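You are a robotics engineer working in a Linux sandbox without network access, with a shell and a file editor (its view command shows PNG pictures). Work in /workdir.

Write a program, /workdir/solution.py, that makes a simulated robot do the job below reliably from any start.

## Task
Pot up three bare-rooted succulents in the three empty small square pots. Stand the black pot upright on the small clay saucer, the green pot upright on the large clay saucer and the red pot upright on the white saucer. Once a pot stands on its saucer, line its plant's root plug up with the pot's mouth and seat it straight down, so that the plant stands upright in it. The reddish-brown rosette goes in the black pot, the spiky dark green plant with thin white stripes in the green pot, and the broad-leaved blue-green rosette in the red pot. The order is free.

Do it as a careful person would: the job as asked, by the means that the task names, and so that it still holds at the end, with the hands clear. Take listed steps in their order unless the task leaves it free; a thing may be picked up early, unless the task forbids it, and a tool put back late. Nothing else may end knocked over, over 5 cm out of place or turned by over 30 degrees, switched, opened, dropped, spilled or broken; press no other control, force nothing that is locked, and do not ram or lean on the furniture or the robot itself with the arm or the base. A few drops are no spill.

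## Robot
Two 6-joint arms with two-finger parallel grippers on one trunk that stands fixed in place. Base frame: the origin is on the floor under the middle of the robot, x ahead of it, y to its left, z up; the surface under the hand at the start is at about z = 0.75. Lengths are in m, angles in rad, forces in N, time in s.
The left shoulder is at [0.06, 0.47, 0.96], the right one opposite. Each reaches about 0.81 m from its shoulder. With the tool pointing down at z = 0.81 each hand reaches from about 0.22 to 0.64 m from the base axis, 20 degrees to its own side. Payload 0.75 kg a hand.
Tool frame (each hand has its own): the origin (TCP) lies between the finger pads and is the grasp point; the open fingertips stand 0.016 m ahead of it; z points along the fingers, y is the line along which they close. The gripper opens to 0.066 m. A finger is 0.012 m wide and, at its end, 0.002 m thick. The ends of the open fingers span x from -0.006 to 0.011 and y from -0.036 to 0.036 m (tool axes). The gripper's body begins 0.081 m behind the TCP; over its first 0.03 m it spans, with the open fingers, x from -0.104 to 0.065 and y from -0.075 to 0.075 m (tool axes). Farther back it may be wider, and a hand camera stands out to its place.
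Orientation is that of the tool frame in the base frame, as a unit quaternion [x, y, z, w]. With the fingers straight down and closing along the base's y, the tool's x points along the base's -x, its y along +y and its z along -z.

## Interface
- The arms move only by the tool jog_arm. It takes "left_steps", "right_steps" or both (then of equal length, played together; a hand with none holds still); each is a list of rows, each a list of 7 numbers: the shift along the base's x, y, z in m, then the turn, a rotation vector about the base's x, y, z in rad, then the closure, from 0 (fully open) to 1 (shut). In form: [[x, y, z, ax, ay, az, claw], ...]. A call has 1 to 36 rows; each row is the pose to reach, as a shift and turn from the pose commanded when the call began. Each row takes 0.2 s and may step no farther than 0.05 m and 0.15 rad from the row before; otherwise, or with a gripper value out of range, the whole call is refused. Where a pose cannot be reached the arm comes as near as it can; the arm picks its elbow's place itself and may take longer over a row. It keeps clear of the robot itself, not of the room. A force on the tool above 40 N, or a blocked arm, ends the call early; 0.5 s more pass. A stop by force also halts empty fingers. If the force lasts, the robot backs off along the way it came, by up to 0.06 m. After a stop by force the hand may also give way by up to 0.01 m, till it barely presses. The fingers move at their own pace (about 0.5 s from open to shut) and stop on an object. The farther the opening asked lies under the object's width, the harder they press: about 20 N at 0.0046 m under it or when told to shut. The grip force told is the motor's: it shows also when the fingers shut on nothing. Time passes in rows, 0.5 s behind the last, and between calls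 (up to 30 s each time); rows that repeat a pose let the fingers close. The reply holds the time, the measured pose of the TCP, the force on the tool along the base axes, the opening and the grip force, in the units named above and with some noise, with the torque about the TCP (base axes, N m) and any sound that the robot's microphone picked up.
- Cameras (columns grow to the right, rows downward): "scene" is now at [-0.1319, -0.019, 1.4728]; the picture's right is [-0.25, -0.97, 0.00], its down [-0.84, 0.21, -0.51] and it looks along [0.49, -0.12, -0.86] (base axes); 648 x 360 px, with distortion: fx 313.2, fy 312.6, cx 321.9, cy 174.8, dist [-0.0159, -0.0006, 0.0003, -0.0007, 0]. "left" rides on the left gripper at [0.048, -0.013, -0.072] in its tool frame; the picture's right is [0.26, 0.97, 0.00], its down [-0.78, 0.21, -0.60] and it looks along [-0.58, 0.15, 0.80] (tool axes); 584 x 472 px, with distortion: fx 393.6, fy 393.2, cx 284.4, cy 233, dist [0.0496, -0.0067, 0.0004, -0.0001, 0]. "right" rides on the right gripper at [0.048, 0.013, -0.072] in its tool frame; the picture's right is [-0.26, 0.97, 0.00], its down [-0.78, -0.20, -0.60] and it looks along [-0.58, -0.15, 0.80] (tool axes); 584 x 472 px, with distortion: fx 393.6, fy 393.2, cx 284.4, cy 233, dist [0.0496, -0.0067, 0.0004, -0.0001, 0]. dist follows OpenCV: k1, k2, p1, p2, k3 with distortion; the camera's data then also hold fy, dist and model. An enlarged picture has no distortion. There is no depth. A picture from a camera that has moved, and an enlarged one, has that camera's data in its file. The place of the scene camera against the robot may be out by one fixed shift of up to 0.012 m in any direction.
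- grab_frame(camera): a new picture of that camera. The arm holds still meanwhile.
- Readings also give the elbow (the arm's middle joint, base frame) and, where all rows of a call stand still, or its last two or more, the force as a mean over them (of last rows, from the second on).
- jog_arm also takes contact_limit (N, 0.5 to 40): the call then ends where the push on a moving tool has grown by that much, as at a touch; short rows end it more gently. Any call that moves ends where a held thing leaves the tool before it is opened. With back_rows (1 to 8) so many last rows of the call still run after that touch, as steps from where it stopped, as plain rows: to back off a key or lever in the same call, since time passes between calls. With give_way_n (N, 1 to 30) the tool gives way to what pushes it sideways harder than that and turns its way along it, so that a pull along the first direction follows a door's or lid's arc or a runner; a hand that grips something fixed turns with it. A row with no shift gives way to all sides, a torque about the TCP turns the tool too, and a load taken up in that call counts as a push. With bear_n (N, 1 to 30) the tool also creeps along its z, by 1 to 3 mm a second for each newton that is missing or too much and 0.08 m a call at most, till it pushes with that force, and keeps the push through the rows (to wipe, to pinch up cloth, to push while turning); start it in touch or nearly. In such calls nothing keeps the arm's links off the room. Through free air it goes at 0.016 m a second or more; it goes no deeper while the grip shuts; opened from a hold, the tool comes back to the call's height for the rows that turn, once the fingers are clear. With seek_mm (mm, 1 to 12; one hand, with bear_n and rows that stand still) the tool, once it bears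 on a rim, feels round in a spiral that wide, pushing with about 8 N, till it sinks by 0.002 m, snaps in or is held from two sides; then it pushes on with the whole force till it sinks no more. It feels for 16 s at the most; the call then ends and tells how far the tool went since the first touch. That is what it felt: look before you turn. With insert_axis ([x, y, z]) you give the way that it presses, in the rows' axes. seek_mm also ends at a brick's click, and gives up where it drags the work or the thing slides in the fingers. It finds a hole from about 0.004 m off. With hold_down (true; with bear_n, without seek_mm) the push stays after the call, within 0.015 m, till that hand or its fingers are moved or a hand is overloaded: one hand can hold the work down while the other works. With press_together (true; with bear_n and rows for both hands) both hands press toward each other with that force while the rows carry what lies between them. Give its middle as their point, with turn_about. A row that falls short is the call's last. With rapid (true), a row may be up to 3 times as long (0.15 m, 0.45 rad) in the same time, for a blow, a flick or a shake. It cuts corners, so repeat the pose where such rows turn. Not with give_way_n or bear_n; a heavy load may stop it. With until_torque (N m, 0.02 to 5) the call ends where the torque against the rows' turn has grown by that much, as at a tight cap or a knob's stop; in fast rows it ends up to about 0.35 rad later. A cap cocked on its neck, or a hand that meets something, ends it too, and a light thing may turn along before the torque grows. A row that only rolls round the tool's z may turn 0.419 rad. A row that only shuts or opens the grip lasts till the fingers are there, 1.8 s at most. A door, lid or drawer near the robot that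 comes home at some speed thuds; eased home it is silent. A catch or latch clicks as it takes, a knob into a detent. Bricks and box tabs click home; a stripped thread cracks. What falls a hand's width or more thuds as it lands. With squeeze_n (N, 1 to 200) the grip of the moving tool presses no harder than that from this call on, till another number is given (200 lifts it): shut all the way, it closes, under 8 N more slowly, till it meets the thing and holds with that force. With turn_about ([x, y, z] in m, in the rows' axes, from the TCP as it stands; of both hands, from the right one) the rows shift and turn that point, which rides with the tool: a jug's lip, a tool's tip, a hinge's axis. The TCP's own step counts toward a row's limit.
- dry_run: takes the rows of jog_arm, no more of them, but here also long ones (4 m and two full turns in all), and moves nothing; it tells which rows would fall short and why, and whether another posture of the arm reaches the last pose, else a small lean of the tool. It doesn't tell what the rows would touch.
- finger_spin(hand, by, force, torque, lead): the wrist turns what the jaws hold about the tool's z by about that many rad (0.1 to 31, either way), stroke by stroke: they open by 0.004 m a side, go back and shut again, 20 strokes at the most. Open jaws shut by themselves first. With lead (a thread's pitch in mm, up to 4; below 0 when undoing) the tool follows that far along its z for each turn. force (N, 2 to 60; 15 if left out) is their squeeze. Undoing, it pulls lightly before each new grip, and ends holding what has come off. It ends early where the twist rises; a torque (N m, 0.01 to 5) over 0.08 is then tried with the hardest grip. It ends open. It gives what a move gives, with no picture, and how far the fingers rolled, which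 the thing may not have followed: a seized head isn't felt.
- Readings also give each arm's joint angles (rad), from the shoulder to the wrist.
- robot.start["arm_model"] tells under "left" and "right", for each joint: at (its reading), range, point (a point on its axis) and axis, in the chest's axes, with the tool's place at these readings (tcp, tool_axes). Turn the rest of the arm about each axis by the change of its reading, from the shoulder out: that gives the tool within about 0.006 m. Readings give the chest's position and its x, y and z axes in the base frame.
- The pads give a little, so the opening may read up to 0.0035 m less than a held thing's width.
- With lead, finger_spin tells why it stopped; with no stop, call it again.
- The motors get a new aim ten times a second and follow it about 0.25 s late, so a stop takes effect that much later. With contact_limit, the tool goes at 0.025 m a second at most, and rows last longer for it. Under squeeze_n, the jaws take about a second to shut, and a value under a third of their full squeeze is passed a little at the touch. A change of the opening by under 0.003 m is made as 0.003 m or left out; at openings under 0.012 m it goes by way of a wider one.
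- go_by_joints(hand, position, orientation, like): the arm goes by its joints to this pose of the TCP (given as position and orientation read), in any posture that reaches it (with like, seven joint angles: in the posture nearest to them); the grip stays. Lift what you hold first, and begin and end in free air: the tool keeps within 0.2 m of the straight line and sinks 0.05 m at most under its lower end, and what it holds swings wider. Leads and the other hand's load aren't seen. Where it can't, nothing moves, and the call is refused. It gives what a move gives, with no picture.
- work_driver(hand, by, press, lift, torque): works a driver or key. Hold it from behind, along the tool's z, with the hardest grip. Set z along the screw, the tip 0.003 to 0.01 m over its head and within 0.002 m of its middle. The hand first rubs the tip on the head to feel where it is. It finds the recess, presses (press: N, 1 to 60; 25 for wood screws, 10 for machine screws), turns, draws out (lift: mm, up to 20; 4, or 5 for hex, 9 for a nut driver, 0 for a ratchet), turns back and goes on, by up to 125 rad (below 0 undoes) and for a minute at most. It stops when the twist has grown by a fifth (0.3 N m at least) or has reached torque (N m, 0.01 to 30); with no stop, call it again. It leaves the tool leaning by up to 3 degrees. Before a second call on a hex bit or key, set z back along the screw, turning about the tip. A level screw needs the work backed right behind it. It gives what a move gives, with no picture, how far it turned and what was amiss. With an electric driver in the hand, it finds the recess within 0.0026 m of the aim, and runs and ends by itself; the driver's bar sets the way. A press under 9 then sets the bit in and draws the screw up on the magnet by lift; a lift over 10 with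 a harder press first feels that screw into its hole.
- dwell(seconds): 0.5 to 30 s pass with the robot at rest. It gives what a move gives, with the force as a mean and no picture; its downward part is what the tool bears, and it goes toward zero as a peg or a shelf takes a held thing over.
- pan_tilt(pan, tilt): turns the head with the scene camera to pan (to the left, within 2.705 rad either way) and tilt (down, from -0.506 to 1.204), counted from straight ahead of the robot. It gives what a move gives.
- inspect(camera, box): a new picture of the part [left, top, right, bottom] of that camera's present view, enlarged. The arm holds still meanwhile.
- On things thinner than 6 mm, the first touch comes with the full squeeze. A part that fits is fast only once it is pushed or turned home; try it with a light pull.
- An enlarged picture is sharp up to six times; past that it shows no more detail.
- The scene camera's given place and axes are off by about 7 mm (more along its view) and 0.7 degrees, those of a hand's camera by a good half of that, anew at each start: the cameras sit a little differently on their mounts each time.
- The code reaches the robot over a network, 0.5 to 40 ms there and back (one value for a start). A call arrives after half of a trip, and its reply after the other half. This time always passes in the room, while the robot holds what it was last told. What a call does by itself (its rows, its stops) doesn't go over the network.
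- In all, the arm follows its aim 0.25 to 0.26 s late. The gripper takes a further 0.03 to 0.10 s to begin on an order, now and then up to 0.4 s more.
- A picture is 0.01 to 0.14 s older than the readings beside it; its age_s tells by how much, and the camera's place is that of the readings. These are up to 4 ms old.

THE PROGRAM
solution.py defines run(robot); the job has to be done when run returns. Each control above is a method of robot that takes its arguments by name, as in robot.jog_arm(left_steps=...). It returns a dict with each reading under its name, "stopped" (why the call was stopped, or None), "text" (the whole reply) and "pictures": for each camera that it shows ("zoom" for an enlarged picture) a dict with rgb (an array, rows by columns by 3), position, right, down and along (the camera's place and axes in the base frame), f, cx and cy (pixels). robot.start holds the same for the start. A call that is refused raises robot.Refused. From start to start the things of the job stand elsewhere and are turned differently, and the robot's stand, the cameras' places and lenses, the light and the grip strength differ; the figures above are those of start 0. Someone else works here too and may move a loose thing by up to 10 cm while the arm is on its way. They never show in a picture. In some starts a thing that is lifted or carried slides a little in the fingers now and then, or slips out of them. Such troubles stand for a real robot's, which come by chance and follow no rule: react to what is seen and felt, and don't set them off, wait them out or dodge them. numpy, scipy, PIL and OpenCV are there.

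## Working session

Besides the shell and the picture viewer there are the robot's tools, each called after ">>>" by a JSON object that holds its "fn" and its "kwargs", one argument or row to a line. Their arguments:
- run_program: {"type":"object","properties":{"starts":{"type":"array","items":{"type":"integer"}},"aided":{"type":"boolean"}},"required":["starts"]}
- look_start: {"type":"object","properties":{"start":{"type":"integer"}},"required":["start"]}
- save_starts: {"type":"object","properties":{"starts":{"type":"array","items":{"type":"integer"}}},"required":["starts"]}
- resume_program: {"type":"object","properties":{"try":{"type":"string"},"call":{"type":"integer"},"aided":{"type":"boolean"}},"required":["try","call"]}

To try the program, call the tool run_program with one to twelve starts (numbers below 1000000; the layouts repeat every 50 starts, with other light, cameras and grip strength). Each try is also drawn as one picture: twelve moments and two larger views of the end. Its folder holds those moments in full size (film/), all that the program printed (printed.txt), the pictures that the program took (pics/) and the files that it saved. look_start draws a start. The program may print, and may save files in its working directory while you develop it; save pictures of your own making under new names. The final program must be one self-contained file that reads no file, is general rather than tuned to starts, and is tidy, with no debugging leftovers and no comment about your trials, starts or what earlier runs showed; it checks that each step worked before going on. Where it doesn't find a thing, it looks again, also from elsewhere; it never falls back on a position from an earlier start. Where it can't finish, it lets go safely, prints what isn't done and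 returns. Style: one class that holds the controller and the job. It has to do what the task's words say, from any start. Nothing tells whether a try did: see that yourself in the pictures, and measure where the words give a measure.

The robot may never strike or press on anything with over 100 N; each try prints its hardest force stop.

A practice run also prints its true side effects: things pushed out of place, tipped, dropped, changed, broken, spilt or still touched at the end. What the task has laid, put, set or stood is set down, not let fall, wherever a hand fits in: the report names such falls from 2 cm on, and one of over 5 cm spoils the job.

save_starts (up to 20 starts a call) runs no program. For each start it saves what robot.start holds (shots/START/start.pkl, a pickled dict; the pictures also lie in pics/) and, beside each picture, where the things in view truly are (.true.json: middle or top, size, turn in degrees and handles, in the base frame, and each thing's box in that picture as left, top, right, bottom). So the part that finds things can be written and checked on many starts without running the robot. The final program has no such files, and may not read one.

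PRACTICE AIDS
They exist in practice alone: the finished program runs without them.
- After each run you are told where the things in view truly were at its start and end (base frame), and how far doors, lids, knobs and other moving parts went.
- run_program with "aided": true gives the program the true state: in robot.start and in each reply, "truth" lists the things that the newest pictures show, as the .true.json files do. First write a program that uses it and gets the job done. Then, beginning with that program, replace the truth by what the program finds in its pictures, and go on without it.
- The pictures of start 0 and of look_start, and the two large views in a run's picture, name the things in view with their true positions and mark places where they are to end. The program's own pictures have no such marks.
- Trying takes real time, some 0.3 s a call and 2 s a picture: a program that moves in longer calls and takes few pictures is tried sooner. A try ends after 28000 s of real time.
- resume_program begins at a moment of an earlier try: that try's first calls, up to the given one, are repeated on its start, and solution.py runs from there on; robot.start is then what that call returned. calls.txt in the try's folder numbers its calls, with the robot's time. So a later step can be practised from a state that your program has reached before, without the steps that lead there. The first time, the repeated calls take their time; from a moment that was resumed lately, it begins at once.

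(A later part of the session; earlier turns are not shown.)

```bash
cd /workdir; cat src/d_class.py
```

```text
class Potter:
    """The controller of both arms, what is known of the scene, and the job."""

    def __init__(self, robot):
        self.robot = robot
        self.state, self.covariance = np.zeros(0), np.zeros((0, 0))
        self.errors = {"scene": self.unknowns([0.009] * 3 + [0.012] * 3)}
        self.arms = {hand: self.new_arm(hand) for hand in SIDES}
        saucers, pots, plants = zip(*(self.new_set(*entry) for entry in SETS))
        self.things = saucers + pots + plants
        self.overview = None
        self.read(robot.start)

    def unknowns(self, spread):
        """Add unknowns with this uncertainty to the filter; gives their indices."""
        first = len(self.state)
        self.state = np.r_[self.state, np.zeros(len(spread))]
        self.covariance = np.pad(self.covariance, (0, len(spread)))
        indices = np.arange(first, len(self.state))
        self.loosen(indices, spread)
        return indices

    def loosen(self, indices, spread):
        self.covariance[indices, indices] += np.square(spread)

    def new_arm(self, hand):
        model, chest = self.robot.start["arm_model"][hand], self.robot.start["chest position"]
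        axes = np.array(model["axis"])[JOINTS]
        links = SimpleNamespace(
            points=np.array(model["point"])[JOINTS] + chest, zero=np.array(model["at"])[JOINTS],
            axes=axes / np.linalg.norm(axes, axis=1)[:, None],
            tool=frame(np.add(model["tcp"], chest),
                       Rotation.from_matrix(np.transpose(model["tool_axes"])).as_matrix()))
        self.errors[hand] = self.unknowns([0.004] * 3 + [0.006] * 3)
        arm = SimpleNamespace(name=hand, links=links, angles=links.zero, slack=np.zeros(6),
                              claw=0.0, opening=OPEN, load=None,
                              errors=self.unknowns([0.014, 0.014, 0.018, 0.05, 0.035, 0.035]))
        arm.fingers = self.new_thing("fingers", [(GREY, finger_parts(OPEN))],
                                     held_by=arm, hidden_below=-0.02)
        return arm

    def new_thing(self, name, layers, **more):
        """A thing has layers of convex parts, front to back, and looks the same after a turn by
        its period.  Its pose is its base, in the frame of the tool that holds it or else of the
        robot, changed by its unknowns.  It belongs on the floor of its support."""
        points = np.vstack([parts.reshape(-1, 3) for _, parts in layers])
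        thing = SimpleNamespace(
            name=name, layers=layers, middle=points.mean(axis=0), carried=False,
            points=np.vstack([points, (points + np.roll(points, 1, axis=0)) / 2]),
            radius=np.hypot(*points[:, :2].T).max(), period=0, support=None, held_by=None,
            hidden_below=-1.0, base=np.eye(4), known=False, errors=self.unknowns(np.zeros(6)))
        vars(thing).update(more)
        return thing

    def new_set(self, saucer, pot, plant):
        name, tint, hue, shape, floor = saucer
        saucer = self.new_thing(name, [(tint, shape)], hue=hue, floor=floor)
        name, tint, hue = pot
        pot = self.new_thing(name, [(SHADE, MOUTH), (tint, POT)], hue=hue, floor=POT_FLOOR,
                             period=np.pi / 2, support=saucer, grips=POT_GRIPS, width=0.05)
        name, tint, hue, foliage, holds = plant
        plant = self.new_thing(name, [(tint, foliage), (SOIL, PLUG)], hue=hue,
                               period=2 * np.pi, support=pot, grips=holds, width=0.044)
        return saucer, pot, plant

    # ---------------------------------------------------------------------- what is known

    def tool(self, arm, state=None):
        state = self.state if state is None else state
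        return kinematics(arm.links, arm.angles + state[arm.errors])[0]

    def pose(self, thing, state=None):
        state = self.state if state is None else state
        pose = nudge(thing.base, state[thing.errors])
        return self.tool(thing.held_by, state) @ pose if thing.held_by else pose

    def eye(self, view, state=None):
        """The true pose of the camera that took a view."""
        state = self.state if state is None else state
        pose = nudge(view.pose, state[self.errors[view.camera]])
        return self.tool(self.arms[view.camera], state) @ pose if view.camera in SIDES else pose

    def seat(self, thing):
        """Where a thing belongs, turned as its support is."""
        support = self.pose(thing.support)
        return frame(support[:3, 3] + thing.support.floor * UP, turn(heading(support) * UP))

    def in_place(self, thing):
        if not (thing.known and thing.support.known):
            return False
        offset = between(self.seat(thing), self.pose(thing))
        return np.hypot(*offset[:2]) < 0.02

    def assume(self, thing, pose, spread, held_by=None):
        """Forget what was known of a thing's pose and start again from this one."""
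        thing.base = inverse(self.tool(held_by)) @ pose if held_by else pose
        thing.held_by, thing.known = held_by, True
        self.state[thing.errors] = 0
        self.covariance[thing.errors] = self.covariance[:, thing.errors] = 0
        self.loosen(thing.errors, spread)
        potted = thing.support and thing.support.support and not held_by and self.in_place(thing)
        thing.hidden_below = POT_HEIGHT - POT_FLOOR if potted else -1.0

    def linearise(self, view, thing, state):
        """A thing's pose in the camera's frame, the unknowns on which that depends, and the
        twist that each of them gives it."""
        arms = {arm.name: arm.errors for arm in (self.arms.get(view.camera), thing.held_by) if arm}
        indices = np.concatenate([self.errors[view.camera], thing.errors, *arms.values()])
        states = np.vstack([state, state + 1e-5 * np.eye(len(state))[indices]])
        pose, *others = [inverse(self.eye(view, s)) @ self.pose(thing, s) for s in states]
        return pose, indices, np.array([between(pose, other) for other in others]).T / 1e-5

    # ---------------------------------------------------------------------------- seeing

    def picture(self, camera, box=None):
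        if box is None:
            reply = self.robot.grab_frame(camera=camera)
        else:
            reply = self.robot.inspect(camera=camera, box=[int(edge) for edge in box])
        view = prepare(camera, reply["pictures"][camera if box is None else "zoom"])
        if camera in SIDES:
            arm = self.arms[camera]
            view.pose = inverse(kinematics(arm.links, arm.angles)[0]) @ view.pose
            self.loosen(arm.errors, JITTER)
        return view

    def close_up(self, thing):
        """An enlarged view of the scene camera round the place where a thing should be."""
        view = self.overview
        middle = carry(inverse(self.eye(view)) @ self.pose(thing), thing.middle * 0.8)
        size = np.array(view.colour.shape[1::-1])
        half = size / size[1] * (thing.radius + 0.045) * view.matrix[0, 0] / middle[2]
        centre = np.clip(project(view, middle), half, size - half)
        return self.picture("scene", np.r_[centre - half, centre + half])

    def surroundings(self, view, thing):
        """The view as it bears on one thing: without what the hands and nearer things cover,
        and with a backdrop that holds the tint of the saucers that lie behind it."""
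        to_camera = inverse(self.eye(view))
        mask = np.zeros(view.colour.shape[:2], np.uint8)
        backdrop = np.zeros_like(view.colour)

        def distance(item):
            return np.linalg.norm(carry(to_camera @ self.pose(item), item.middle))

        for arm in self.arms.values():
            if thing is not arm.fingers:
                paint(mask, view, carry(to_camera @ self.tool(arm), finger_parts(arm.opening)))
            if arm.name != view.camera:
                paint(mask, view, carry(to_camera @ self.tool(arm), PALM))
        for other in self.things:
            if other is thing or not other.known:
                continue
            hides = other.held_by or other.support and distance(other) < distance(thing)
            for tint, parts in other.layers:
                if parts[..., 2].max() > other.hidden_below:
                    parts = carry(to_camera @ self.pose(other), parts)
                    if hides:
                        paint(mask, view, parts)
                    else:
                        paint(backdrop, view, parts, tint * (other.support is None))
        mask = cv2.dilate(mask, np.ones((9, 9) if view.camera in SIDES else (3, 3), np.uint8))
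        colour = np.where(mask[..., None] > 0, np.float32(np.nan), view.colour)
        return SimpleNamespace(matrix=view.matrix, colour=colour, backdrop=backdrop)

    def match(self, view, thing):
        """Fit a thing's outline to a view.  Gives the filter's state and covariance after that,
        the number of outline points in sight and the share of them that lie on an edge."""
        result = SimpleNamespace(state=self.state, covariance=self.covariance, seen=0, fit=0.0)
        middle = carry(inverse(self.eye(view)) @ self.pose(thing), thing.middle)
        size = np.array(view.colour.shape[1::-1])
        margin = thing.radius * view.matrix[0, 0] / max(middle[2], 0.03)
        if middle[2] < 0.03 or np.any(np.abs(project(view, middle) - size / 2) > size / 2 + margin):
            return result
        pose, indices, twists = self.linearise(view, thing, self.state)
        scene, prior = self.surroundings(view, thing), self.covariance[np.ix_(indices, indices)]
        start, angle = search(scene, thing, pose, twists @ prior @ twists.T)
        state = self.state.copy()
        state[thing.errors[3:]] += angle * thing.base[:3, 2]
        for reach in (5, 3.5, 2.5, 2):
            pose, indices, twists = self.linearise(view, thing, state)
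            start = pose if reach < 5 else start
            points, inward, tints = outline(scene, thing, start)
            pixels = project(view, carry(start, points))
            offsets, strength = find_edges(scene.colour, pixels, inward, tints, reach)
            result.seen, good = int(np.isfinite(strength).sum()), strength > 0.15
            if good.sum() < 12:
                return result
            edges, inward = (pixels + offsets[:, None] * inward)[good], inward[good]
            points, normals = points[good], inward / np.sum(inward ** 2, axis=1)[:, None]

            def misses(at):
                return np.sum((project(view, carry(at, points)) - edges) * normals, axis=1)

            miss = misses(pose)
            slopes = np.array([misses(nudge(pose, twist)) - miss for twist in 1e-5 * np.eye(6)])
            slopes = slopes.T / 1e-5 @ twists
            miss -= slopes @ (state - self.state)[indices]
            trust = np.minimum(strength[good] / 0.6, 1) / (0.8 + 0.8 / np.sum(inward ** 2, axis=1))
            left = offsets[good]
            for _ in range(4):
                weights = trust / (1 + (2 * left / reach) ** 2) ** 2
                information = slopes.T @ (slopes * weights[:, None])
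                gain = self.covariance[:, indices] @ np.linalg.inv(
                    np.eye(len(indices)) + information @ prior)
                change = -gain @ slopes.T @ (weights * miss)
                left = miss + slopes @ change[indices]
            state = self.state + change
        covariance = self.covariance - gain @ information @ self.covariance[indices]
        result.state, result.covariance = state, (covariance + covariance.T) / 2
        result.fit = np.sum(np.minimum(strength[good] / 0.4, 1) * (np.abs(left) < 1)) / result.seen
        return result

    def track(self, view, thing):
        """Update the filter from a thing's outline, if it is seen about where it should be."""
        result = self.match(view, thing)
        if result.fit < MIN_FIT or result.seen < MIN_SEEN:
            return False
        self.state, self.covariance = result.state, result.covariance
        return True

    def look(self, arm):
        """Take a picture with a hand's camera; gives the names of the things seen in it."""
        view = self.picture(arm.name)
        self.track(view, arm.fingers)
        return [thing.name for thing in self.things if thing.known and self.track(view, thing)]

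    # --------------------------------------------------------------------------- finding

    def spots(self, view, thing):
        """Free places on the table where a view shows a patch of a thing's hue, clearest first."""
        pixels = project(view, carry(inverse(self.eye(view)), AREA + thing.middle[2] * UP))
        hues = sample(view.colour, pixels) @ HUES
        if np.isnan(hues).all():
            return []
        misses = hues - np.nanmedian(hues, axis=(0, 1)) - thing.hue
        misses /= [0.05 + 0.2 * abs(thing.hue[0]), 0.06, 0.5]
        patch = np.nan_to_num(np.exp(-0.5 * np.sum(misses ** 2, axis=-1)))
        inner, outer = (ndimage.gaussian_filter(patch, share * thing.radius / CELL)
                        for share in (0.45, 1.2))
        score = inner - 0.7 * outer
        peaks = (score == ndimage.maximum_filter(score, 9)) & (score > 0.03)
        taken = [self.pose(other)[:3, 3] for other in self.things
                 if other.known and other is not thing]
        return [spot for spot in AREA[peaks][np.argsort(-score[peaks])]
                if all(np.hypot(*(spot - place)[:2]) > 0.035 for place in taken)][:7]

    def find(self, view, thing):
        """Find a thing where it was, where it belongs, or wherever a view shows its hue."""
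        wide = 0.006 + thing.radius / 5
        guesses = [(frame(spot), [wide, wide, 0.0003, 0.002, 0.002, thing.period])
                   for spot in self.spots(view, thing)]
        if thing.carried and thing.support.known:
            guesses.insert(0, (self.seat(thing), [0.005, 0.005, 0.003, 0.03, 0.03, thing.period]))
        tries = []
        for pose, spread in guesses:
            self.assume(thing, pose, spread)
            detail = self.close_up(thing) if view.camera == "scene" else view
            result = self.match(detail, thing)
            tries.append((result.fit * (result.seen >= MIN_SEEN), pose, spread, detail))
            if tries[-1][0] > SURE_FIT:
                break
        if tries:
            _, pose, spread, detail = max(tries, key=lambda entry: entry[0])
            self.assume(thing, pose, spread)
        thing.known = bool(tries) and self.track(detail, thing)
        return thing.known

    def survey(self):
        for arm in self.arms.values():
            self.park(arm)
        self.read(self.robot.pan_tilt(pan=0.0, tilt=0.93))
        self.overview = self.picture("scene")
        for thing in self.things:
            self.find(self.overview, thing)

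    # ---------------------------------------------------------------------------- moving

    def read(self, reply):
        """Take over the readings of a reply."""
        for hand, arm in self.arms.items():
            axes = Rotation.from_quat(reply[hand + "_orientation"]).as_matrix()
            angles = joint_angles(arm.links, frame(reply[hand + "_position"], axes),
                                  np.array(reply[hand + "_joint angles"])[JOINTS])
            moved, arm.angles = angles - arm.angles, angles
            play = self.play(arm, angles)
            arm.slack = np.clip(arm.slack - moved, -play, play)
            self.loosen(arm.errors, DRIFT * np.sqrt(np.abs(moved).max()))
            arm.opening = reply[hand + "_gripper_width"]
            arm.fingers.layers = [(GREY, finger_parts(arm.opening))]

    @staticmethod
    def play(arm, angles):
        """How far each joint trails its command; the shoulder's friction grows with its load."""
        reach = np.linalg.norm(kinematics(arm.links, angles)[0][:2, 3] - arm.links.points[0, :2])
        return np.array([0.002, 0.002 + 0.038 * reach, 0.006, 0.0015, 0.003, 0.002])

    def jog(self, arm, rows, **options):
        steps = [[*map(float, row), arm.claw] for row in rows]
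        reply = self.robot.jog_arm(**{arm.name + "_steps": steps}, **options)
        self.read(reply)
        if reply["stopped"]:
            arm.slack = np.zeros(6)
            raise Setback(f"the {arm.name} arm was stopped: {reply['stopped']}")

    def move(self, arm, goal, step=0.028):
        """Go in a straight line to a pose, with the slack of each joint taken up on the way."""
        offsets = self.state[arm.errors]
        path = [arm.angles + offsets] * 2
        for pose in line(arm.links, self.tool(arm), goal, step):
            path.append(joint_angles(arm.links, pose, path[-1]))
        path = np.array(path + path[-1:]) - offsets
        commands, slack = [arm.angles + arm.slack], arm.slack
        for k, angles in enumerate(path):
            ahead = path[min(k + 3, len(path) - 1)] - path[max(k - 1, 0)]
            wanted = np.where(np.abs(ahead) > 0.0008, np.sign(ahead) * self.play(arm, angles), slack)
            slack = slack + np.clip(wanted - slack, -0.025, 0.025)
            commands.append(angles + slack)
        poses = [kinematics(arm.links, angles)[0] for angles in commands]
        for first in range(0, len(poses) - 1, 26):
            last = min(first + 26, len(poses) - 1)
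            arm.slack = arm.slack + commands[last] - commands[first]
            self.jog(arm, [between(poses[first], pose) for pose in poses[first + 1:last + 1]])

    def settle(self, arm, goal, tolerance=1.2 * MM):
        """Go slowly to a pose and correct what is left."""
        for _ in range(4):
            self.move(arm, goal, 0.012)
            if np.linalg.norm(between(self.tool(arm), goal)[:3]) < tolerance:
                break

    def room(self, poses, load=None, but=()):
        """The least distance from the things of a gripper at these poses, with a load (points in
        the tool's frame) if any."""
        points = [carry(self.pose(thing), thing.points) for thing in self.things
                  if thing.known and not thing.held_by and thing.name not in but]
        if not points:
            return np.inf
        parts = [*finger_parts(OPEN), *PALM] + ([] if load is None else [load])
        return gap(parts, np.vstack([carry(inverse(pose), np.vstack(points)) for pose in poses]))

    def travel(self, arm, goal):
        """Go up, across and down to a pose, no higher than it takes to clear the things."""
        start = self.tool(arm)
        load = arm.load and carry(inverse(start) @ self.pose(arm.load), arm.load.points)
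        for height in np.arange(min(start[2, 3], goal[2, 3]), TABLE + 0.3, 0.01):
            ends = [shifted(pose, UP * max(height - pose[2, 3], 0)) for pose in (start, goal)]
            if self.room(line(arm.links, *ends, 0.03), load) > 0.015:
                break
        for last, pose in zip((start, *ends), (*ends, goal)):
            if not np.allclose(last, pose):
                self.move(arm, pose)

    def park(self, arm):
        side = SIDES[arm.name]
        goal = frame([0.33, 0.44 * side, 1.03], pointing(-0.1 * side))
        if np.abs(between(self.tool(arm), goal)).max() > 0.1:
            self.travel(arm, goal)

    def grip(self, arm, claw):
        arm.claw = claw
        self.jog(arm, np.zeros((8 if claw else 4, 6)), squeeze_n=SQUEEZE)

    # --------------------------------------------------------------------------- the job

    def plan(self, thing):
        """The best way to take a thing to its seat: the arm, the grip, and the turn at the seat."""
        plans = [SimpleNamespace(cost=np.inf)]
        but = (thing.name, thing.support.name)
        for arm, (grip, cost) in product(self.arms.values(), thing.grips):
            pick, seat = self.pose(thing) @ grip, self.seat(thing)
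            spin = bearing(arm.links, seat) - heading(seat @ grip)
            if thing.support.period:
                spin -= wrap(spin, thing.support.period)
            place = seat @ frame([0, 0, 0], turn(spin * UP)) @ grip
            poses = [pick, backed(pick, 0.11, under=0.03), place, shifted(place, 0.07 * UP)]
            cost = cost + sum(strain(arm.links, pose) for pose in poses)
            if cost < np.inf:
                room = self.room([pick, backed(pick, 0.03), backed(pick, 0.06), place], but=but)
                plans.append(SimpleNamespace(cost=cost + 3 * np.exp(-room / 0.006), arm=arm,
                                             thing=thing, grip=grip, spin=spin))
        return min(plans, key=lambda plan: plan.cost)

    def pick(self, plan):
        arm, thing = plan.arm, plan.thing
        clear = thing.points[:, 2].max() - plan.grip[2, 3] + FINGERTIP + 0.012
        self.travel(arm, backed(self.pose(thing) @ plan.grip, clear + 0.04, under=0.03))
        for back in (clear, clear / 2 if clear > 0.05 else None, 0):
            if back is None:
                continue
            self.loosen(thing.errors, [MM, MM, 0, 0, 0, 0.02])
            if thing.name not in self.look(arm):
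                raise Setback(f"the {thing.name} is not where it was")
            self.settle(arm, backed(self.pose(thing) @ plan.grip, back))
        self.loosen(thing.errors, [MM, MM, 0, 0.02, 0.02, 0.02])
        self.look(arm)
        self.grip(arm, 1.0)
        if abs(arm.opening - thing.width) > 0.006:
            raise Setback(f"the fingers did not close on the {thing.name}")
        self.assume(thing, self.pose(thing), [0.0015, 0.002, 0.001, 0.03, 0.03, 0.03], arm)
        arm.load, thing.carried = thing, True
        self.move(arm, shifted(self.tool(arm), 0.02 * UP), 0.012)
        self.look(arm)

    def place(self, plan):
        arm, thing = plan.arm, plan.thing

        def goal(height):
            seat = shifted(self.seat(thing), height * UP) @ frame([0, 0, 0], turn(plan.spin * UP))
            return seat @ inverse(self.pose(thing)) @ self.tool(arm)

        rim = thing.support.points[:, 2].max() - thing.support.floor
        for aside in (0.06, -0.06):
            self.travel(arm, backed(goal(rim + 0.025), 0, aside=aside))
            self.loosen(thing.errors, [MM, MM, MM, 0.02, 0.02, 0.02])
            self.look(arm)
        self.settle(arm, goal(rim + 0.012))
        self.look(arm)
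        view = self.close_up(thing.support)
        for item in (thing.support.support, thing.support, thing):
            if item:
                self.track(view, item)
        self.settle(arm, goal(rim + 0.006))
        if thing.support.support:
            tips = carry(goal(0), finger_parts(arm.opening))[..., 2].min()
            end = self.seat(thing)[2, 3] + rim + MM - tips
        else:
            end = -MM
        self.move(arm, goal(end + 0.006), 0.008)
        self.move(arm, goal(end), 0.008)
        self.grip(arm, 0.0)
        arm.load = None
        pose = self.pose(thing)
        self.assume(thing, frame([*pose[:2, 3], self.seat(thing)[2, 3]], turn(heading(pose) * UP)),
                    [0.002, 0.002, 0.002, 0.02, 0.02, 0.05])
        self.move(arm, backed(self.tool(arm), thing.points[:, 2].max() - 0.02), 0.012)
        self.look(arm)

    def work(self):
        self.survey()
        for _ in range(12):
            ready = [thing for thing in self.things[3:] if thing.known and thing.support.known
                     and not self.in_place(thing)
                     and (not thing.support.support or self.in_place(thing.support))]
            if not ready:
                break
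            plan = min(map(self.plan, ready), key=lambda plan: plan.cost)
            if plan.cost == np.inf:
                break
            for arm in self.arms.values():
                if arm is not plan.arm:
                    self.park(arm)
            try:
                self.pick(plan)
                self.place(plan)
            except Setback as setback:
                print(setback)
                self.grip(plan.arm, 0.0)
                plan.arm.load = None
                self.move(plan.arm, backed(self.tool(plan.arm), 0.08))
                self.survey()
        self.survey()


def run(robot):
    Potter(robot).work()
```

```bash
cd /workdir; cat dev/hooks.py dev/x4.py dev/lg.py dev/lay.py dev/mk.py; cat tmp/t11.py; ls runs | tail -5; ls runs/016_start4 | head -20; sed -n 18,80p src/b1_leaves.py
```

```text
import pickle
TRUE = {'small clay saucer': 'plant saucer', 'large clay saucer': 'clay saucer', 'white saucer': 'white saucer', 'black pot': 'red houseleek nursery pot',
        'green pot': 'zebra haworthia nursery pot', 'red pot': 'blue echeveria nursery pot', 'reddish rosette': 'red houseleek', 'spiky plant': 'zebra haworthia', 'blue-green rosette': 'blue echeveria'}
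OFF = {'red houseleek': (-.0015, .0015), 'zebra haworthia': (-.002, .0006), 'blue echeveria': (-.0024, .0043)}
def true_pose(t):
    R = turn(np.radians(t['yaw'])*UP)
    return frame(np.r_[t['centre'][:2], t['foot_top_z'][0]] + R @ [*OFF.get(t['name'], (0, 0)), 0], R)
class Tap:
    """records every call and reply"""
    def __init__(s, robot):
        s.robot, s.start, s.Refused, s.calls, s.truth = robot, robot.start, robot.Refused, [], {}
        s.note(robot.start)
    def note(s, r):
        for t in r.get('truth', []):
            if 'centre' in t and t['name'] in TRUE.values(): s.truth[t['name']] = dict(t, call=len(s.calls))
    def __getattr__(s, name):
        def call(**kw):
            r = getattr(s.robot, name)(**kw); s.note(r); q = dict(r)
            if q.get('pictures'): q['pictures'] = {k: dict(p, rgb=cv2.imencode('.png', p['rgb'])[1]) for k, p in q['pictures'].items()}
            s.calls.append((name, kw, q))
            if r.get('stopped'): print('   STOP', len(s.calls), r['stopped'][:150])
            return r
        return call
    def save(s): pickle.dump((dict(s.start), s.calls), open('tap.pkl', 'wb'))
np.set_printoptions(precision=1, suppress=True, linewidth=200)
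def mmdeg(t): return np.r_[t[:3]*1e3, np.degrees(t[3:])]


class Spy(Potter):
    """logs the estimate against the truth, and draws what was matched"""
    def __init__(s, robot):
        s.log = open('log.txt', 'w'); s.shots = {}; s.notes = []; Potter.__init__(s, robot)
    def say(s, *a): print(len(s.robot.calls), *a, file=s.log, flush=True)
    def err(s, t, state=None):
        tr = s.robot.truth.get(TRUE.get(t.name))
        if not tr: return ''
        T = true_pose(tr); P = s.pose(t, state); e = P[:3, 3] - T[:3, 3]
        return '[%.1f %.1f %.1f|%.0f|t%.0f/%d]' % (*(e*1e3), np.degrees(wrap(heading(P)-heading(T), t.period)) if t.period else 0, np.degrees(lean(P)), tr['tilt'])
    def picture(s, camera, box=None):
        v = Potter.picture(s, camera, box); v.call = len(s.robot.calls)
        v.im = np.uint8(255*((np.exp(np.nan_to_num(v.colour[..., ::-1], nan=3))-12).clip(0, 255)/255)**.7).copy(); v.n = 0; return v
    def match(s, v, t):
        r = Potter.match(s, v, t)
        if r.seen:
            s.say('   ', v.camera, v.call, t.name, r.seen, '%.2f' % r.fit, s.err(t, r.state))
            T = inverse(s.eye(v, r.state)) @ s.pose(t, r.state); sc = s.surroundings(v, t); pts = outline(sc, t, T)[0]; c = (0, 255, 255) if r.fit >= MIN_FIT else (255, 0, 255)
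            for u in project(v, carry(T, pts)): cv2.circle(v.im, tuple(np.int32(u.clip(-999, 9999)*16)), 12, c, -1, cv2.LINE_AA, 4)
            v.n += 1; cv2.putText(v.im, '%d %s %d %.2f' % (v.call, t.name, r.seen, r.fit), (4, 14*v.n), 0, .45, c); cv2.imwrite('v%03d.jpg' % v.call, v.im)
        return r
    def move(s, arm, goal, step=0.028):
        d = between(s.tool(arm), goal)
        try: Potter.move(s, arm, goal, step)
        finally: s.say('  move', arm.name, mmdeg(d)[:3], 'err', mmdeg(between(goal, s.tool(arm))), 'w %.1f' % (arm.opening*1e3))
    def grip(s, arm, claw):
        Potter.grip(s, arm, claw); s.say('GRIP', claw, '%.1f' % (arm.opening*1e3))
    def tell(s, tag, p):
        s.say(tag, p.thing.name, p.arm.name, 'cost %.2f' % p.cost, 'side %.0f pitch %.2f' % (heading(p.grip)/np.pi*2 % 4, np.pi-lean(p.grip)), 'rel yaw %.0f' % np.degrees(wrap(heading(s.pose(p.thing) @ p.grip)-bearing(p.arm.links, s.pose(p.thing)))), s.robot.truth.get(TRUE[p.thing.name]))
    def pick(s, p): s.tell('PICK', p); Potter.pick(s, p)
    def place(s, p): s.tell('PLACE', p); Potter.place(s, p); s.tell('PLACED', p)
    def survey(s, *a):
        s.say('SURVEY'); Potter.survey(s, *a); s.say('FOUND', *[t.name + (s.err(t) if t.known else ' MISSING') for t in s.things])
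def run(robot):
    robot = Tap(robot); p = Spy(robot)
    try: p.work()
    finally: robot.save()
"""compact log: python3 dev/lg.py RUN first last [what]"""
import sys,re,glob
run=glob.glob('/workdir/runs/'+sys.argv[1])[0]; a,b=int(sys.argv[2]),int(sys.argv[3]); what=sys.argv[4] if len(sys.argv)>4 else 'mv'
S={'small clay saucer':'sS','large clay saucer':'lS','white saucer':'wS','black pot':'bP','green pot':'gP','red pot':'rP','reddish rosette':'HOU','spiky plant':'HAW','blue-green rosette':'ECH','fingers':'F'}
last=None; out=''
for l in open(run+'/log.txt'):
    m=re.match(r'(\d+) ( *)(.*)',l)
    if not m: continue
    n,ind,t=int(m[1]),len(m[2]),m[3]
    if not a<=n<=b: continue
    for k,v in S.items(): t=t.replace(k,v)
    t=re.sub(r"\{'name': '[^']*', 'centre': (\[.*?\]), 'size': \[.*?\], 'yaw': (.*?), 'tilt': (.*?), 'foot_top_z': \[(.*?),.*",r"\1 yaw \2 tilt \3 foot \4",t); t=re.sub(' +',' ',t).replace('-0.0','0').replace('0.0 ','0 ').replace('|t0/0','').replace('[ ','[')
    if ind>=4:
        if 'v' not in what: continue
        cam,k,rest=t.split(' ',2); out+=('\n%d %s%s:'%(n,cam[0],'' if int(k)==n else k) if (cam,k)!=last else ';')+' '+rest; last=(cam,k)
    elif ind==2:
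        if 'm' in what: out+='\n%d '%n+t.replace('move ','').replace('left','L').replace('right','R'); last=None
    else: out+='\n%d '%n+t; last=None
print(out)
import sys,time,json,glob; sys.path[:0]=['dev','tmp']
from core import *
class Fake:
    def __init__(s,start): s.start=start
def layout(s):
    start=pickle.load(open(f'shots/{s}/start.pkl','rb')); p=Potter(Fake(start)); T={}
    for f in glob.glob(f'shots/{s}/pics/*.true.json')+glob.glob(f'shots/{s}/*.true.json'):
        J=json.load(open(f)); J=J if isinstance(J,list) else J.get('things',J)
        for t in J:
            if 'centre' in t: T[t['name']]=t
    if any(TRUE[t.name] not in T for t in p.things): return None
    for t in p.things: p.assume(t,true_pose(T[TRUE[t.name]]),np.zeros(6))
    p.T=T; return p
import sys,glob
src=''.join(open(f).read() for f in sorted(glob.glob('/workdir/src/*.py'),key=lambda f:f.replace('b2','bz').replace('b1','by')))
open('/workdir/dev/core.py','w').write(src+open('/workdir/dev/hooks.py').read())
if len(sys.argv)>1: open('/workdir/solution.py','w').write(src if sys.argv[1]=='final' else src+open('/workdir/dev/hooks.py').read()+open(sys.argv[1]).read())
import symtable,builtins,ast
text=open('/workdir/solution.py').read(); top=symtable.symtable(text,'s','exec'); have={s.get_name() for s in top.get_symbols() if s.is_assigned() or s.is_imported() or s.is_namespace()}|set(dir(builtins))
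def walk(t):
    for s in t.get_symbols():
        if s.is_global() and s.is_referenced() and s.get_name() not in have: print('UNDEFINED',s.get_name(),t.get_name())
    for c in t.get_children(): walk(c)
walk(top)
tree=ast.parse(src); cls=[n for n in tree.body if isinstance(n,ast.ClassDef) and n.name=='Potter'][0]
attrs={n.name for n in cls.body if isinstance(n,ast.FunctionDef)}|{n.attr for n in ast.walk(cls) if isinstance(n,ast.Attribute) and isinstance(n.ctx,ast.Store)}
for n in ast.walk(cls):
    if isinstance(n,ast.Attribute) and isinstance(n.value,ast.Name) and n.value.id=='self' and n.attr not in attrs: print('NO ATTRIBUTE',n.attr,n.lineno)
import sys,time; sys.path[:0]=['dev','tmp']
from core import *
np.set_printoptions(precision=2)
class Fake:
    def __init__(s,start): s.start=start
import json,glob
for s in range(0,30):
    start=pickle.load(open(f'shots/{s}/start.pkl','rb')); p=Potter(Fake(start)); T={}
    for f in glob.glob(f'shots/{s}/pics/*.true.json')+glob.glob(f'shots/{s}/*.true.json'):
        J=json.load(open(f)); J=J if isinstance(J,list) else J.get('things',J)
        for t in J:
            if 'centre' in t: T[t['name']]=t
    if any(TRUE[t.name] not in T for t in p.things): print(s,'incomplete'); continue
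    for t in p.things: p.assume(t,true_pose(T[TRUE[t.name]]),np.zeros(6))
    t0=time.time(); out=[]
    for t in p.things[3:]:
        pl=p.plan(t); out.append('%s %.1f'%(t.name[:5],pl.cost)+(' %s s%.0f p%.2f'%(pl.arm.name[0],heading(pl.grip)/np.pi*2%4,np.pi-lean(pl.grip)) if pl.cost<np.inf else ''))
        if t.support.support is None: p.assume(t,p.seat(t)@frame([0,0,0],turn((pl.spin if pl.cost<np.inf else 0)*UP)),np.zeros(6))
    print(s,' | '.join(out),round(time.time()-t0,1))
014_start3
015_start1
015_start12
015_start8
016_start4
calls.txt
film
film.png
log.txt
pics
printed.txt
solution.py
tap.pkl
v006.jpg
v007.jpg
v008.jpg
v009.jpg
v010.jpg
v011.jpg
v012.jpg
v013.jpg
v014.jpg
v015.jpg
v016.jpg
v017.jpg
     -2.8  -0.5  62.0  29.0 -10.9  64.2   5.9   3.4   -4   3.4
      1.0  -5.1  59.8   9.3 -27.6  67.7   6.0   3.7   -6   0.5
     -0.5  -1.9  60.8  13.7  24.9  68.0   5.9   3.7    2   2.9
      3.0   0.4  59.9  26.1   4.4  68.9   5.2   3.3    8   1.4
      0.5  -0.6  61.7  -7.1 -30.6  69.0   6.2   3.5   -7   3.0
     -0.7  -2.3  61.6 -11.6  26.8  70.2   6.3   3.1    7   3.4
     -0.4  -0.9  61.0 -24.9 -10.9  71.0   6.3   3.5    0   1.9
      3.9  -4.3  61.6  20.8 -17.1  72.9   5.9   3.7    1   0.9
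     -0.3   6.0  60.5  -1.2  23.8  73.1   5.4   2.3   -3   1.5
     -3.9  -4.6  66.0 -12.2 -20.1  73.2   6.7   2.8  -14   2.5
     -4.2   4.6  64.1 -20.7  12.6  73.9   6.8   3.2   -7   1.2
      4.6   3.2  60.8  19.3  16.2  74.9   5.0   3.0    0   1.1
      5.5  -1.8  67.6  21.5  -3.1  76.2   4.5   2.0   -8   2.0
     -4.0   1.0  61.2 -24.0  -1.7  76.6   5.8   3.0  -14   0.9
      3.7   5.3  72.4   6.8  17.5  78.1   7.0   1.1  -15   1.8
      5.3   2.8  72.7  18.5   6.3  79.7   5.9   1.8    0   2.6
     -5.0   3.9  86.0   4.7 -10.3  83.0   6.9   1.2    6  -1.3
      4.1  -3.9  78.6   4.6 -13.6  84.1   6.5   2.4    9   5.3
""")
HAWORTHIA = leaves([(0.15, 1), (0.45, 0.85), (0.75, 0.5)], """
      0.8   3.0  49.1  -0.5  -5.2  61.2   4.5   3.0  -10   4.2
     -2.3  -3.0  58.2 -17.9 -21.1  76.2   4.7   1.6   -3   2.4
      3.4  -5.5  55.7  -2.4  20.9  80.1   5.0   2.1   -8   3.2
      2.5   4.0  59.4  31.0  -0.4  92.0   2.5   2.9  -11   0.8
     -2.7   5.2  98.0  -8.6 -19.8  94.0   5.0   2.9    8   6.0
     -3.4  -6.4  66.6 -23.8 -30.1  94.8   5.0   2.6  -10   5.0
      1.7  -4.1  61.2  22.3 -31.6  98.2   5.0   3.0   14   4.2
     -0.2  -1.8  59.0  -6.1 -33.4  99.0   5.0   2.6    1   4.2
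      5.6  -1.8  58.9  34.2  -2.6  99.1   5.0   2.8   -2   2.7
      2.2  -7.7  65.5   6.3 -24.5 101.1   5.0   3.0    6  -1.1
      1.9   1.4  57.8 -29.6  -3.1 102.0   5.0   3.0   -1   5.4
     -6.0   7.2  66.9 -15.6  17.1 103.0   5.0   3.0  -13  -2.5
      4.1  -4.0  70.1  18.1 -11.0 103.1   4.9   2.6   -6   3.0
     -0.6   2.1  67.7 -15.1   0.7 103.5   4.9   1.1   -9   4.6
     -5.1  -3.5  66.8 -20.4 -16.1 103.7   4.9   2.3  -15   2.9
      5.8   2.1  69.7  19.6   9.6 103.8   5.0   2.9   15   2.3
     -2.1   5.9  69.6  -1.0  28.9 104.6   5.0   2.5  -13   4.1
     -0.8   4.6  65.1  13.8  -1.6 105.9   4.5   2.5  -13   3.8
     -1.2   0.5  71.1   6.1  14.1 105.9   5.0   2.9  -12   3.5
""")
ECHEVERIA = leaves([(0.25, 0.75), (0.55, 1), (0.82, 0.92)], """
     -6.4 -14.3  62.9   2.9 -25.9  60.9  14.5   2.0  -12  -0.6
     18.5 -22.3  60.3  31.8 -14.5  66.3  12.8   5.0  -33  -2.9
     -4.4   6.4  68.2  -1.9  -0.7  67.6   4.2   1.1  -23  -0.1
     13.1  -6.1  64.6  33.2  10.8  78.6   6.8   3.5    5   2.7
     -4.9   4.1  47.0   8.2  -3.6  80.5   6.4   5.2    0   1.3
      7.5  -6.2  64.9 -12.7 -21.6  81.5  10.2   4.2  -11   1.3
     14.5   0.6  64.8  20.0  24.0  82.2   5.7   3.6    3   2.4
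     10.1 -16.1  87.9  15.1 -14.2  84.3   6.0   1.0  -47  -0.6
     -1.9   2.0  60.8 -32.2   7.6  84.6  12.5   5.5   -9  -1.9
     11.0  -9.5  82.6   4.3  -4.8  85.7   5.4   1.0   61  -0.1
     -1.7   5.5  59.1  16.5  -2.8  86.2   1.5   2.8  -19  -1.4
      9.1   3.8  63.4  -2.2  24.0  88.1  11.5   4.8   -2   0.1
     31.8   0.4  57.6  22.2 -20.8  89.9   7.1   4.4  -34   2.2
      7.4  -2.8  76.6  28.6 -13.0  92.0  13.6   5.8   12   1.8
""")
```

```bash
cd /workdir; cat dev/leaffit.py dev/table.py; cat dev/ctl2.py; ls dev shots | head -80
```

```text
import os,sys; os.environ['OMP_NUM_THREADS']='1'; os.environ['OPENBLAS_NUM_THREADS']='1'; sys.path[:0]=['dev','tmp']
from carve import *
cv2.setNumThreads(1)
PROF={'reddish rosette':(.75,1,.8),'spiky plant':(1,.85,.5),'blue-green rosette':(.75,1,.92)}
TS={'reddish rosette':(.25,.55,.8),'spiky plant':(.15,.45,.75),'blue-green rosette':(.25,.55,.82)}
def leaves(Q,n):
    Q=np.atleast_2d(Q); base,tip=Q[:,:3],Q[:,3:6]; d=tip-base; d=d/np.linalg.norm(d,axis=1)[:,None]
    s=np.cross(UP,d); s/=np.linalg.norm(s,axis=1)[:,None]+1e-9; u=np.cross(d,s); r=np.radians(Q[:,8:9]); s,u=s*np.cos(r)+u*np.sin(r),u*np.cos(r)-s*np.sin(r)
    a=np.arange(6)*np.pi/3; out=[base[:,None],tip[:,None]]
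    for t,w in zip(TS[n],PROF[n]):
        c=base+(tip-base)*t-u*Q[:,9:10]*4*t*(1-t); out.append(c[:,None]+w*(np.cos(a)[:,None]*(s*Q[:,6:7])[:,None]+np.sin(a)[:,None]*(u*Q[:,7:8])[:,None]))
    return np.concatenate(out,1)*MM
DIRS=np.float32([[np.cos(a),np.sin(a)] for a in np.arange(24)*2*np.pi/24]).T
def sil(v,parts):
    m=np.zeros((480,480),np.uint8)
    if len(parts):
        for u in project(v,carry(v.T,parts)): cv2.fillConvexPoly(m,cv2.convexHull(np.int32(((u+.5)*2-.5)*16)),255,shift=4)
    return cv2.resize(m,(240,240),interpolation=cv2.INTER_AREA).astype(np.float32)/255
def gains(V,G,parts):
    M=np.float32([v.matrix@v.T[:3] for v in V]); h=np.einsum('vij,cpj->cvpi',M,np.float32(np.concatenate([parts,np.ones((*parts.shape[:2],1))],-1))); u=(h[...,:2]/h[...,2:]).clip(1,238)
    poly=np.take_along_axis(u,np.argmax(u@DIRS,2)[...,None],2); nx=np.roll(poly,-1,2); lo,hi=poly[...,1].min(-1,keepdims=True),poly[...,1].max(-1,keepdims=True); K=20
    y=lo+(hi-lo)*np.float32((np.arange(K)+RNG.uniform(.2,.8,(len(V),1)))/K); X=[]
    dy=(nx-poly)[...,1]; sl=(nx-poly)[...,0]/np.where(np.abs(dy)<1e-4,1,dy); x=poly[...,None,:,0]+(y[...,None]-poly[...,None,:,1])*sl[...,None,:]
    xr=np.where(dy[...,None,:]>1e-4,x,1e3).min(-1).clip(1,238); xl=np.where(dy[...,None,:]<-1e-4,x,-1e3).max(-1).clip(1,238); y=y+np.float32(np.arange(len(V))*240)[:,None]
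    return ((sample(G,np.stack([xr,y],-1))-sample(G,np.stack([xl,y],-1))).mean(-1)*(hi-lo)[...,0]).mean(1)
class RNG:
    cache={}
    @staticmethod
    def uniform(a,b,sh): return RNG.cache.setdefault(sh,np.random.default_rng(1).uniform(a,b,sh))
SD=np.array([2,2,2,1.5,1.5,1.5,.8,.5,10,1.])
def prior(Q,n):
    far=np.linalg.norm(Q[:,:2],axis=1); pen=.004*np.abs(Q[:,8])**2*(1 if 'blue' not in n else .1)*.5+.05*Q[:,9]**2+2*np.maximum(0,Q[:,7]-4)**2
    if 'blue' not in n: pen=pen+np.maximum(0,far-5)**2*.5+2*np.maximum(0,Q[:,6]-6.5)**2
    return pen*.3
def clipq(Q): Q[:,6]=Q[:,6].clip(1.5,WMAX); Q[:,7]=Q[:,7].clip(1,TMAX); Q[:,5]=Q[:,5].clip(47,ZMAX); Q[:,8]=Q[:,8].clip(-RMAX,RMAX); Q[:,2]=Q[:,2].clip(47,100); Q[:,9]=Q[:,9].clip(-3,6); return Q
def optimise(V,G,q,n,rng,iters,scale=1.):
    mean=q.copy(); Cv=np.diag((SD*scale)**2); best=(-1e9,q)
    for it in range(iters):
        Q=clipq(np.vstack([mean,rng.multivariate_normal(mean,Cv,39)])); s=gains(V,G,leaves(Q,n))-prior(Q,n); k=np.argsort(-s)[:10]
        if s[k[0]]>best[0]: best=(s[k[0]],Q[k[0]].copy())
        d=Q[k]-mean; Cv=.7*Cv+.3*d.T@d/10; mean=Q[k].mean(0)
    return best
def gmap(V,cover): return np.vstack([np.cumsum(g,1)-g/2 for g in [np.nan_to_num(2*v.mask-1.1)*(1-c)-.012 for v,c in zip(V,cover)]]).astype(np.float32)
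def refit_view(v,parts):
    best=None; M=np.nan_to_num(2*v.mask-1)
    def sc(x): w=SimpleNamespace(matrix=v.matrix,T=nudge(v.T0,np.r_[x[:3]*MM,v.T0[:3,2]*x[3]*.017])); return (sil(w,parts)*M).sum()-3*np.sum((x/[v.sd*1e3+.3,v.sd*1e3+.3,1.5,1])**2),w.T
    x=v.x.copy(); b,T=sc(x)
    for st in (1,.5,.25):
        for j in range(4):
            for sg in (1,-1):
                while True:
                    y=x.copy(); y[j]+=sg*st*(1 if j<2 else 2); s,T2=sc(y)
                    if s<=b: break
                    b,x,T=s,y,T2
    v.x,v.T=x,T
if __name__=='__main__':
    n=list(C)[int(sys.argv[1])]; rng=np.random.default_rng(0); V=[v for v in C[n] if v.sd<.0035]
    WMAX,TMAX,ZMAX,RMAX={'r':(6.5,3,86,15),'s':(5,3,106,15),'b':(15,9,94,80)}[n[0]]
    for v in V: v.mask=mask0(v,n); v.T0=v.T.copy(); v.x=np.zeros(4)
    for it in range(3):
        vol=volume(V); P=g[vol>np.percentile(vol[vol>.5],100-100*16000/np.sum(vol>.5))]
        for v in V:
            v.T=v.T0.copy(); align(v,silh(v,P),int(3+v.sd*1e3*3.5)); v.x[:2]=(v.T-v.T0)[:2,3]*1e3
            if it: v.mask=.5*mask0(v,n)+.5*adapt(v,silh(v,P))
    vol=volume(V); Q=np.zeros((0,10)); NMAX={'r':32,'s':20,'b':16}[n[0]]
    for rnd in range(8):
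        while len(Q)<min(NMAX,(rnd+1)*NMAX//4):
            cover=[sil(v,leaves(Q,n)) if len(Q) else np.zeros((240,240),np.float32) for v in V]; G=gmap(V,cover)
            P=g[vol>np.percentile(vol[vol>.5],100-100*34000/np.sum(vol>.5))]*1e3; tips=P[rng.choice(len(P),600)]; tips=tips[np.linalg.norm(tips-[0,0,52],axis=1)>12]
            cand=np.c_[np.tile([0,0,53.],(len(tips),1)),tips,np.tile([4.5,2,0,1.],(len(tips),1))]
            if 'blue' in n: cand[:,:3]=[0,0,53]+(tips-[0,0,53])*rng.uniform(.1,.6,(len(tips),1)); cand[:,6]=7
            s=np.concatenate([gains(V,G,leaves(c,n)) for c in np.array_split(cand,10)])
            Q=np.vstack([Q,max((optimise(V,G,cand[k],n,rng,20) for k in np.argsort(-s)[:2]),key=lambda b:b[0])[1]])
        sc=[]
        for k in range(len(Q)):
            rest=leaves(np.delete(Q,k,0),n); b,Q[k]=optimise(V,gmap(V,[sil(v,rest) for v in V]),Q[k],n,rng,25,1 if rnd<6 else .4); sc.append(b)
        parts=leaves(Q,n); iou=[]
        for v in V:
            refit_view(v,parts); S=sil(v,parts); near=cv2.dilate(S,np.ones((15,15),np.uint8))>.5
            if rnd>=1: v.mask=.5*mask0(v,n)+.5*adapt(v,np.uint8(S>.5))
            iou.append(np.nansum(np.minimum(S,v.mask))/np.nansum(np.maximum(S,v.mask)*near))
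        print(n,rnd,len(Q),len(V),'iou',np.round(np.percentile(iou,[10,50,90]),3)*100,np.sort(sc).round(0)[:8],flush=True)
        if rnd in (2,4): V=[v for v,i in zip(V,iou) if i>np.percentile(iou,10)]
        if 3<=rnd<6: Q=np.delete(Q,np.argsort(sc)[:2],0)
        pickle.dump((Q,V),open(f'dev/leaf{sys.argv[1]}.pkl','wb'))
import pickle,numpy as np
L=pickle.load(open('dev/leaves.pkl','rb')); s='''def leaves(profile, table):
    """A convex part for each leaf.  A leaf has a base, a tip, half its width and thickness, its
    roll in degrees and its sag; the profile gives its girth at three places along it."""
    parts, angle = [], np.arange(6)[:, None] * np.pi / 3
    for leaf in np.array(table.split(), float).reshape(-1, 10):
        base, tip, (width, thickness, roll, sag) = leaf[:3], leaf[3:6], leaf[6:]
        along = (tip - base) / np.linalg.norm(tip - base)
        across = turn(along * np.radians(roll)) @ np.cross(UP, along) / np.hypot(*along[:2])
        face = np.cross(along, across)
        ring = np.cos(angle) * across * width + np.sin(angle) * face * thickness
        parts.append(np.vstack([base, tip] + [
            base + (tip - base) * at - face * sag * 4 * at * (1 - at) + ring * girth
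            for at, girth in profile]))
    return np.array(parts) * MM


'''
P={'reddish rosette':('HOUSELEEK','[(0.25, 0.75), (0.55, 1), (0.8, 0.8)]'),'spiky plant':('HAWORTHIA','[(0.15, 1), (0.45, 0.85), (0.75, 0.5)]'),'blue-green rosette':('ECHEVERIA','[(0.25, 0.75), (0.55, 1), (0.82, 0.92)]')}
for n,(Q,V) in L.items():
    Q=Q[np.argsort(Q[:,5])]; s+=f'{P[n][0]} = leaves({P[n][1]}, """\n'
    for q in Q: s+='    '+' '.join(f'{x+0:5.1f}' if j!=8 else f'{int(round(x)):4d}' for j,x in enumerate(np.round(q,1))).replace('-0.0',' 0.0')+'\n'
    s+='""")\n'
open('src/b1_leaves.py','w').write(s+'\n')
import sys; sys.path[:0]=['dev','tmp']
from ctl import *
from scipy.optimize import least_squares
np.set_printoptions(precision=1,suppress=True)
runs=sys.argv[1:]; D=[]
for r in runs:
    M=moves(r)
    for m in M:
        m.R=np.array([np.hypot(*(kinematics(m.links,q)[0][:2,3]-m.links.points[0,:2])) for q in m.Q-m.Q[0]+m.q0]); m.J=kinematics(m.links,m.q1)[1][:3]
    D+=[[m for m in M if m.h==h] for h in SIDES]
def sim(S,j,x,pull):
    s=0; E=[]
    for m in S:
        if m.stop: s=0; E.append(0); continue
        P=(x[0]+x[1]*m.R)*1e-3; C=m.Q[:,j]-m.Q[0,j]+x[2]*1e-3*(m.R-m.R[0])+s; q=0
        for c,p in zip(C,P): q=min(max(q,c-p),c+p)
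        got=(m.q1-m.q0)[j]; E.append(got-q); edge=abs(C[-1]-q)>p-1e-4; want=C[-1]-q; s=np.clip(C[-1]-got,-p,p)
        if edge: s+=pull*(want-s)
    return np.array(E)*1e3
for j,x0 in ((0,[2,0,0]),(1,[2,38,0]),(2,[6,0,0]),(3,[1.5,0,0]),(4,[3,0,0])):
    st=lambda e:'rms %.1f p50 %.1f p95 %.1f'%(np.sqrt(np.mean(e**2)),*np.percentile(np.abs(e),[50,95]))
    print(j,'now',st(np.concatenate([sim(S,j,x0,0) for S in D])))
    for pull in (0,.5,1):
        f=lambda x:np.concatenate([sim(S,j,x,pull) for S in D]); r=least_squares(f,np.add(x0,[0,0,1.]),loss='soft_l1',f_scale=2,diff_step=None,x_scale=[1,3,10]); print('   pull',pull,r.x,st(f(r.x)))
    if j==1:
        for S in D:
            if len(S)>20: r2=least_squares(lambda x:sim(S,j,x,1),r.x,loss='soft_l1',f_scale=2); print('      ',S[0].run,S[0].h,len(S),r2.x,'play at .45: %.1f'%(r2.x[0]+.45*r2.x[1]),st(r2.fun))
dev:
align.py
aligned.pkl
arm.py
armfit.py
build.py
calib.pkl
calib.py
carve.py
cols.py
core.py
crops.pkl
crops.py
ctl.py
ctl2.py
devlib.py
e1.py
e2.py
e3.py
e4.py
e5.py
e6.py
ed.py
edges.pkl
fing.py
hooks.py
kin.py
lay.py
leaffit.py
leaves.pkl
lg.py
mk.py
mount.pkl
overviews.pkl
plugfit.py
prune.py
rows.pkl
table.py
tints.py
truthfit.py
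views.pkl
views.py
vis.py
x1.py
x2.py
x3.py
x4.py

shots:
0
1
10
11
12
13
14
15
16
17
18
19
2
20
21
22
23
24
25
26
27
28
29
3
4
5
6
7
8
9
```

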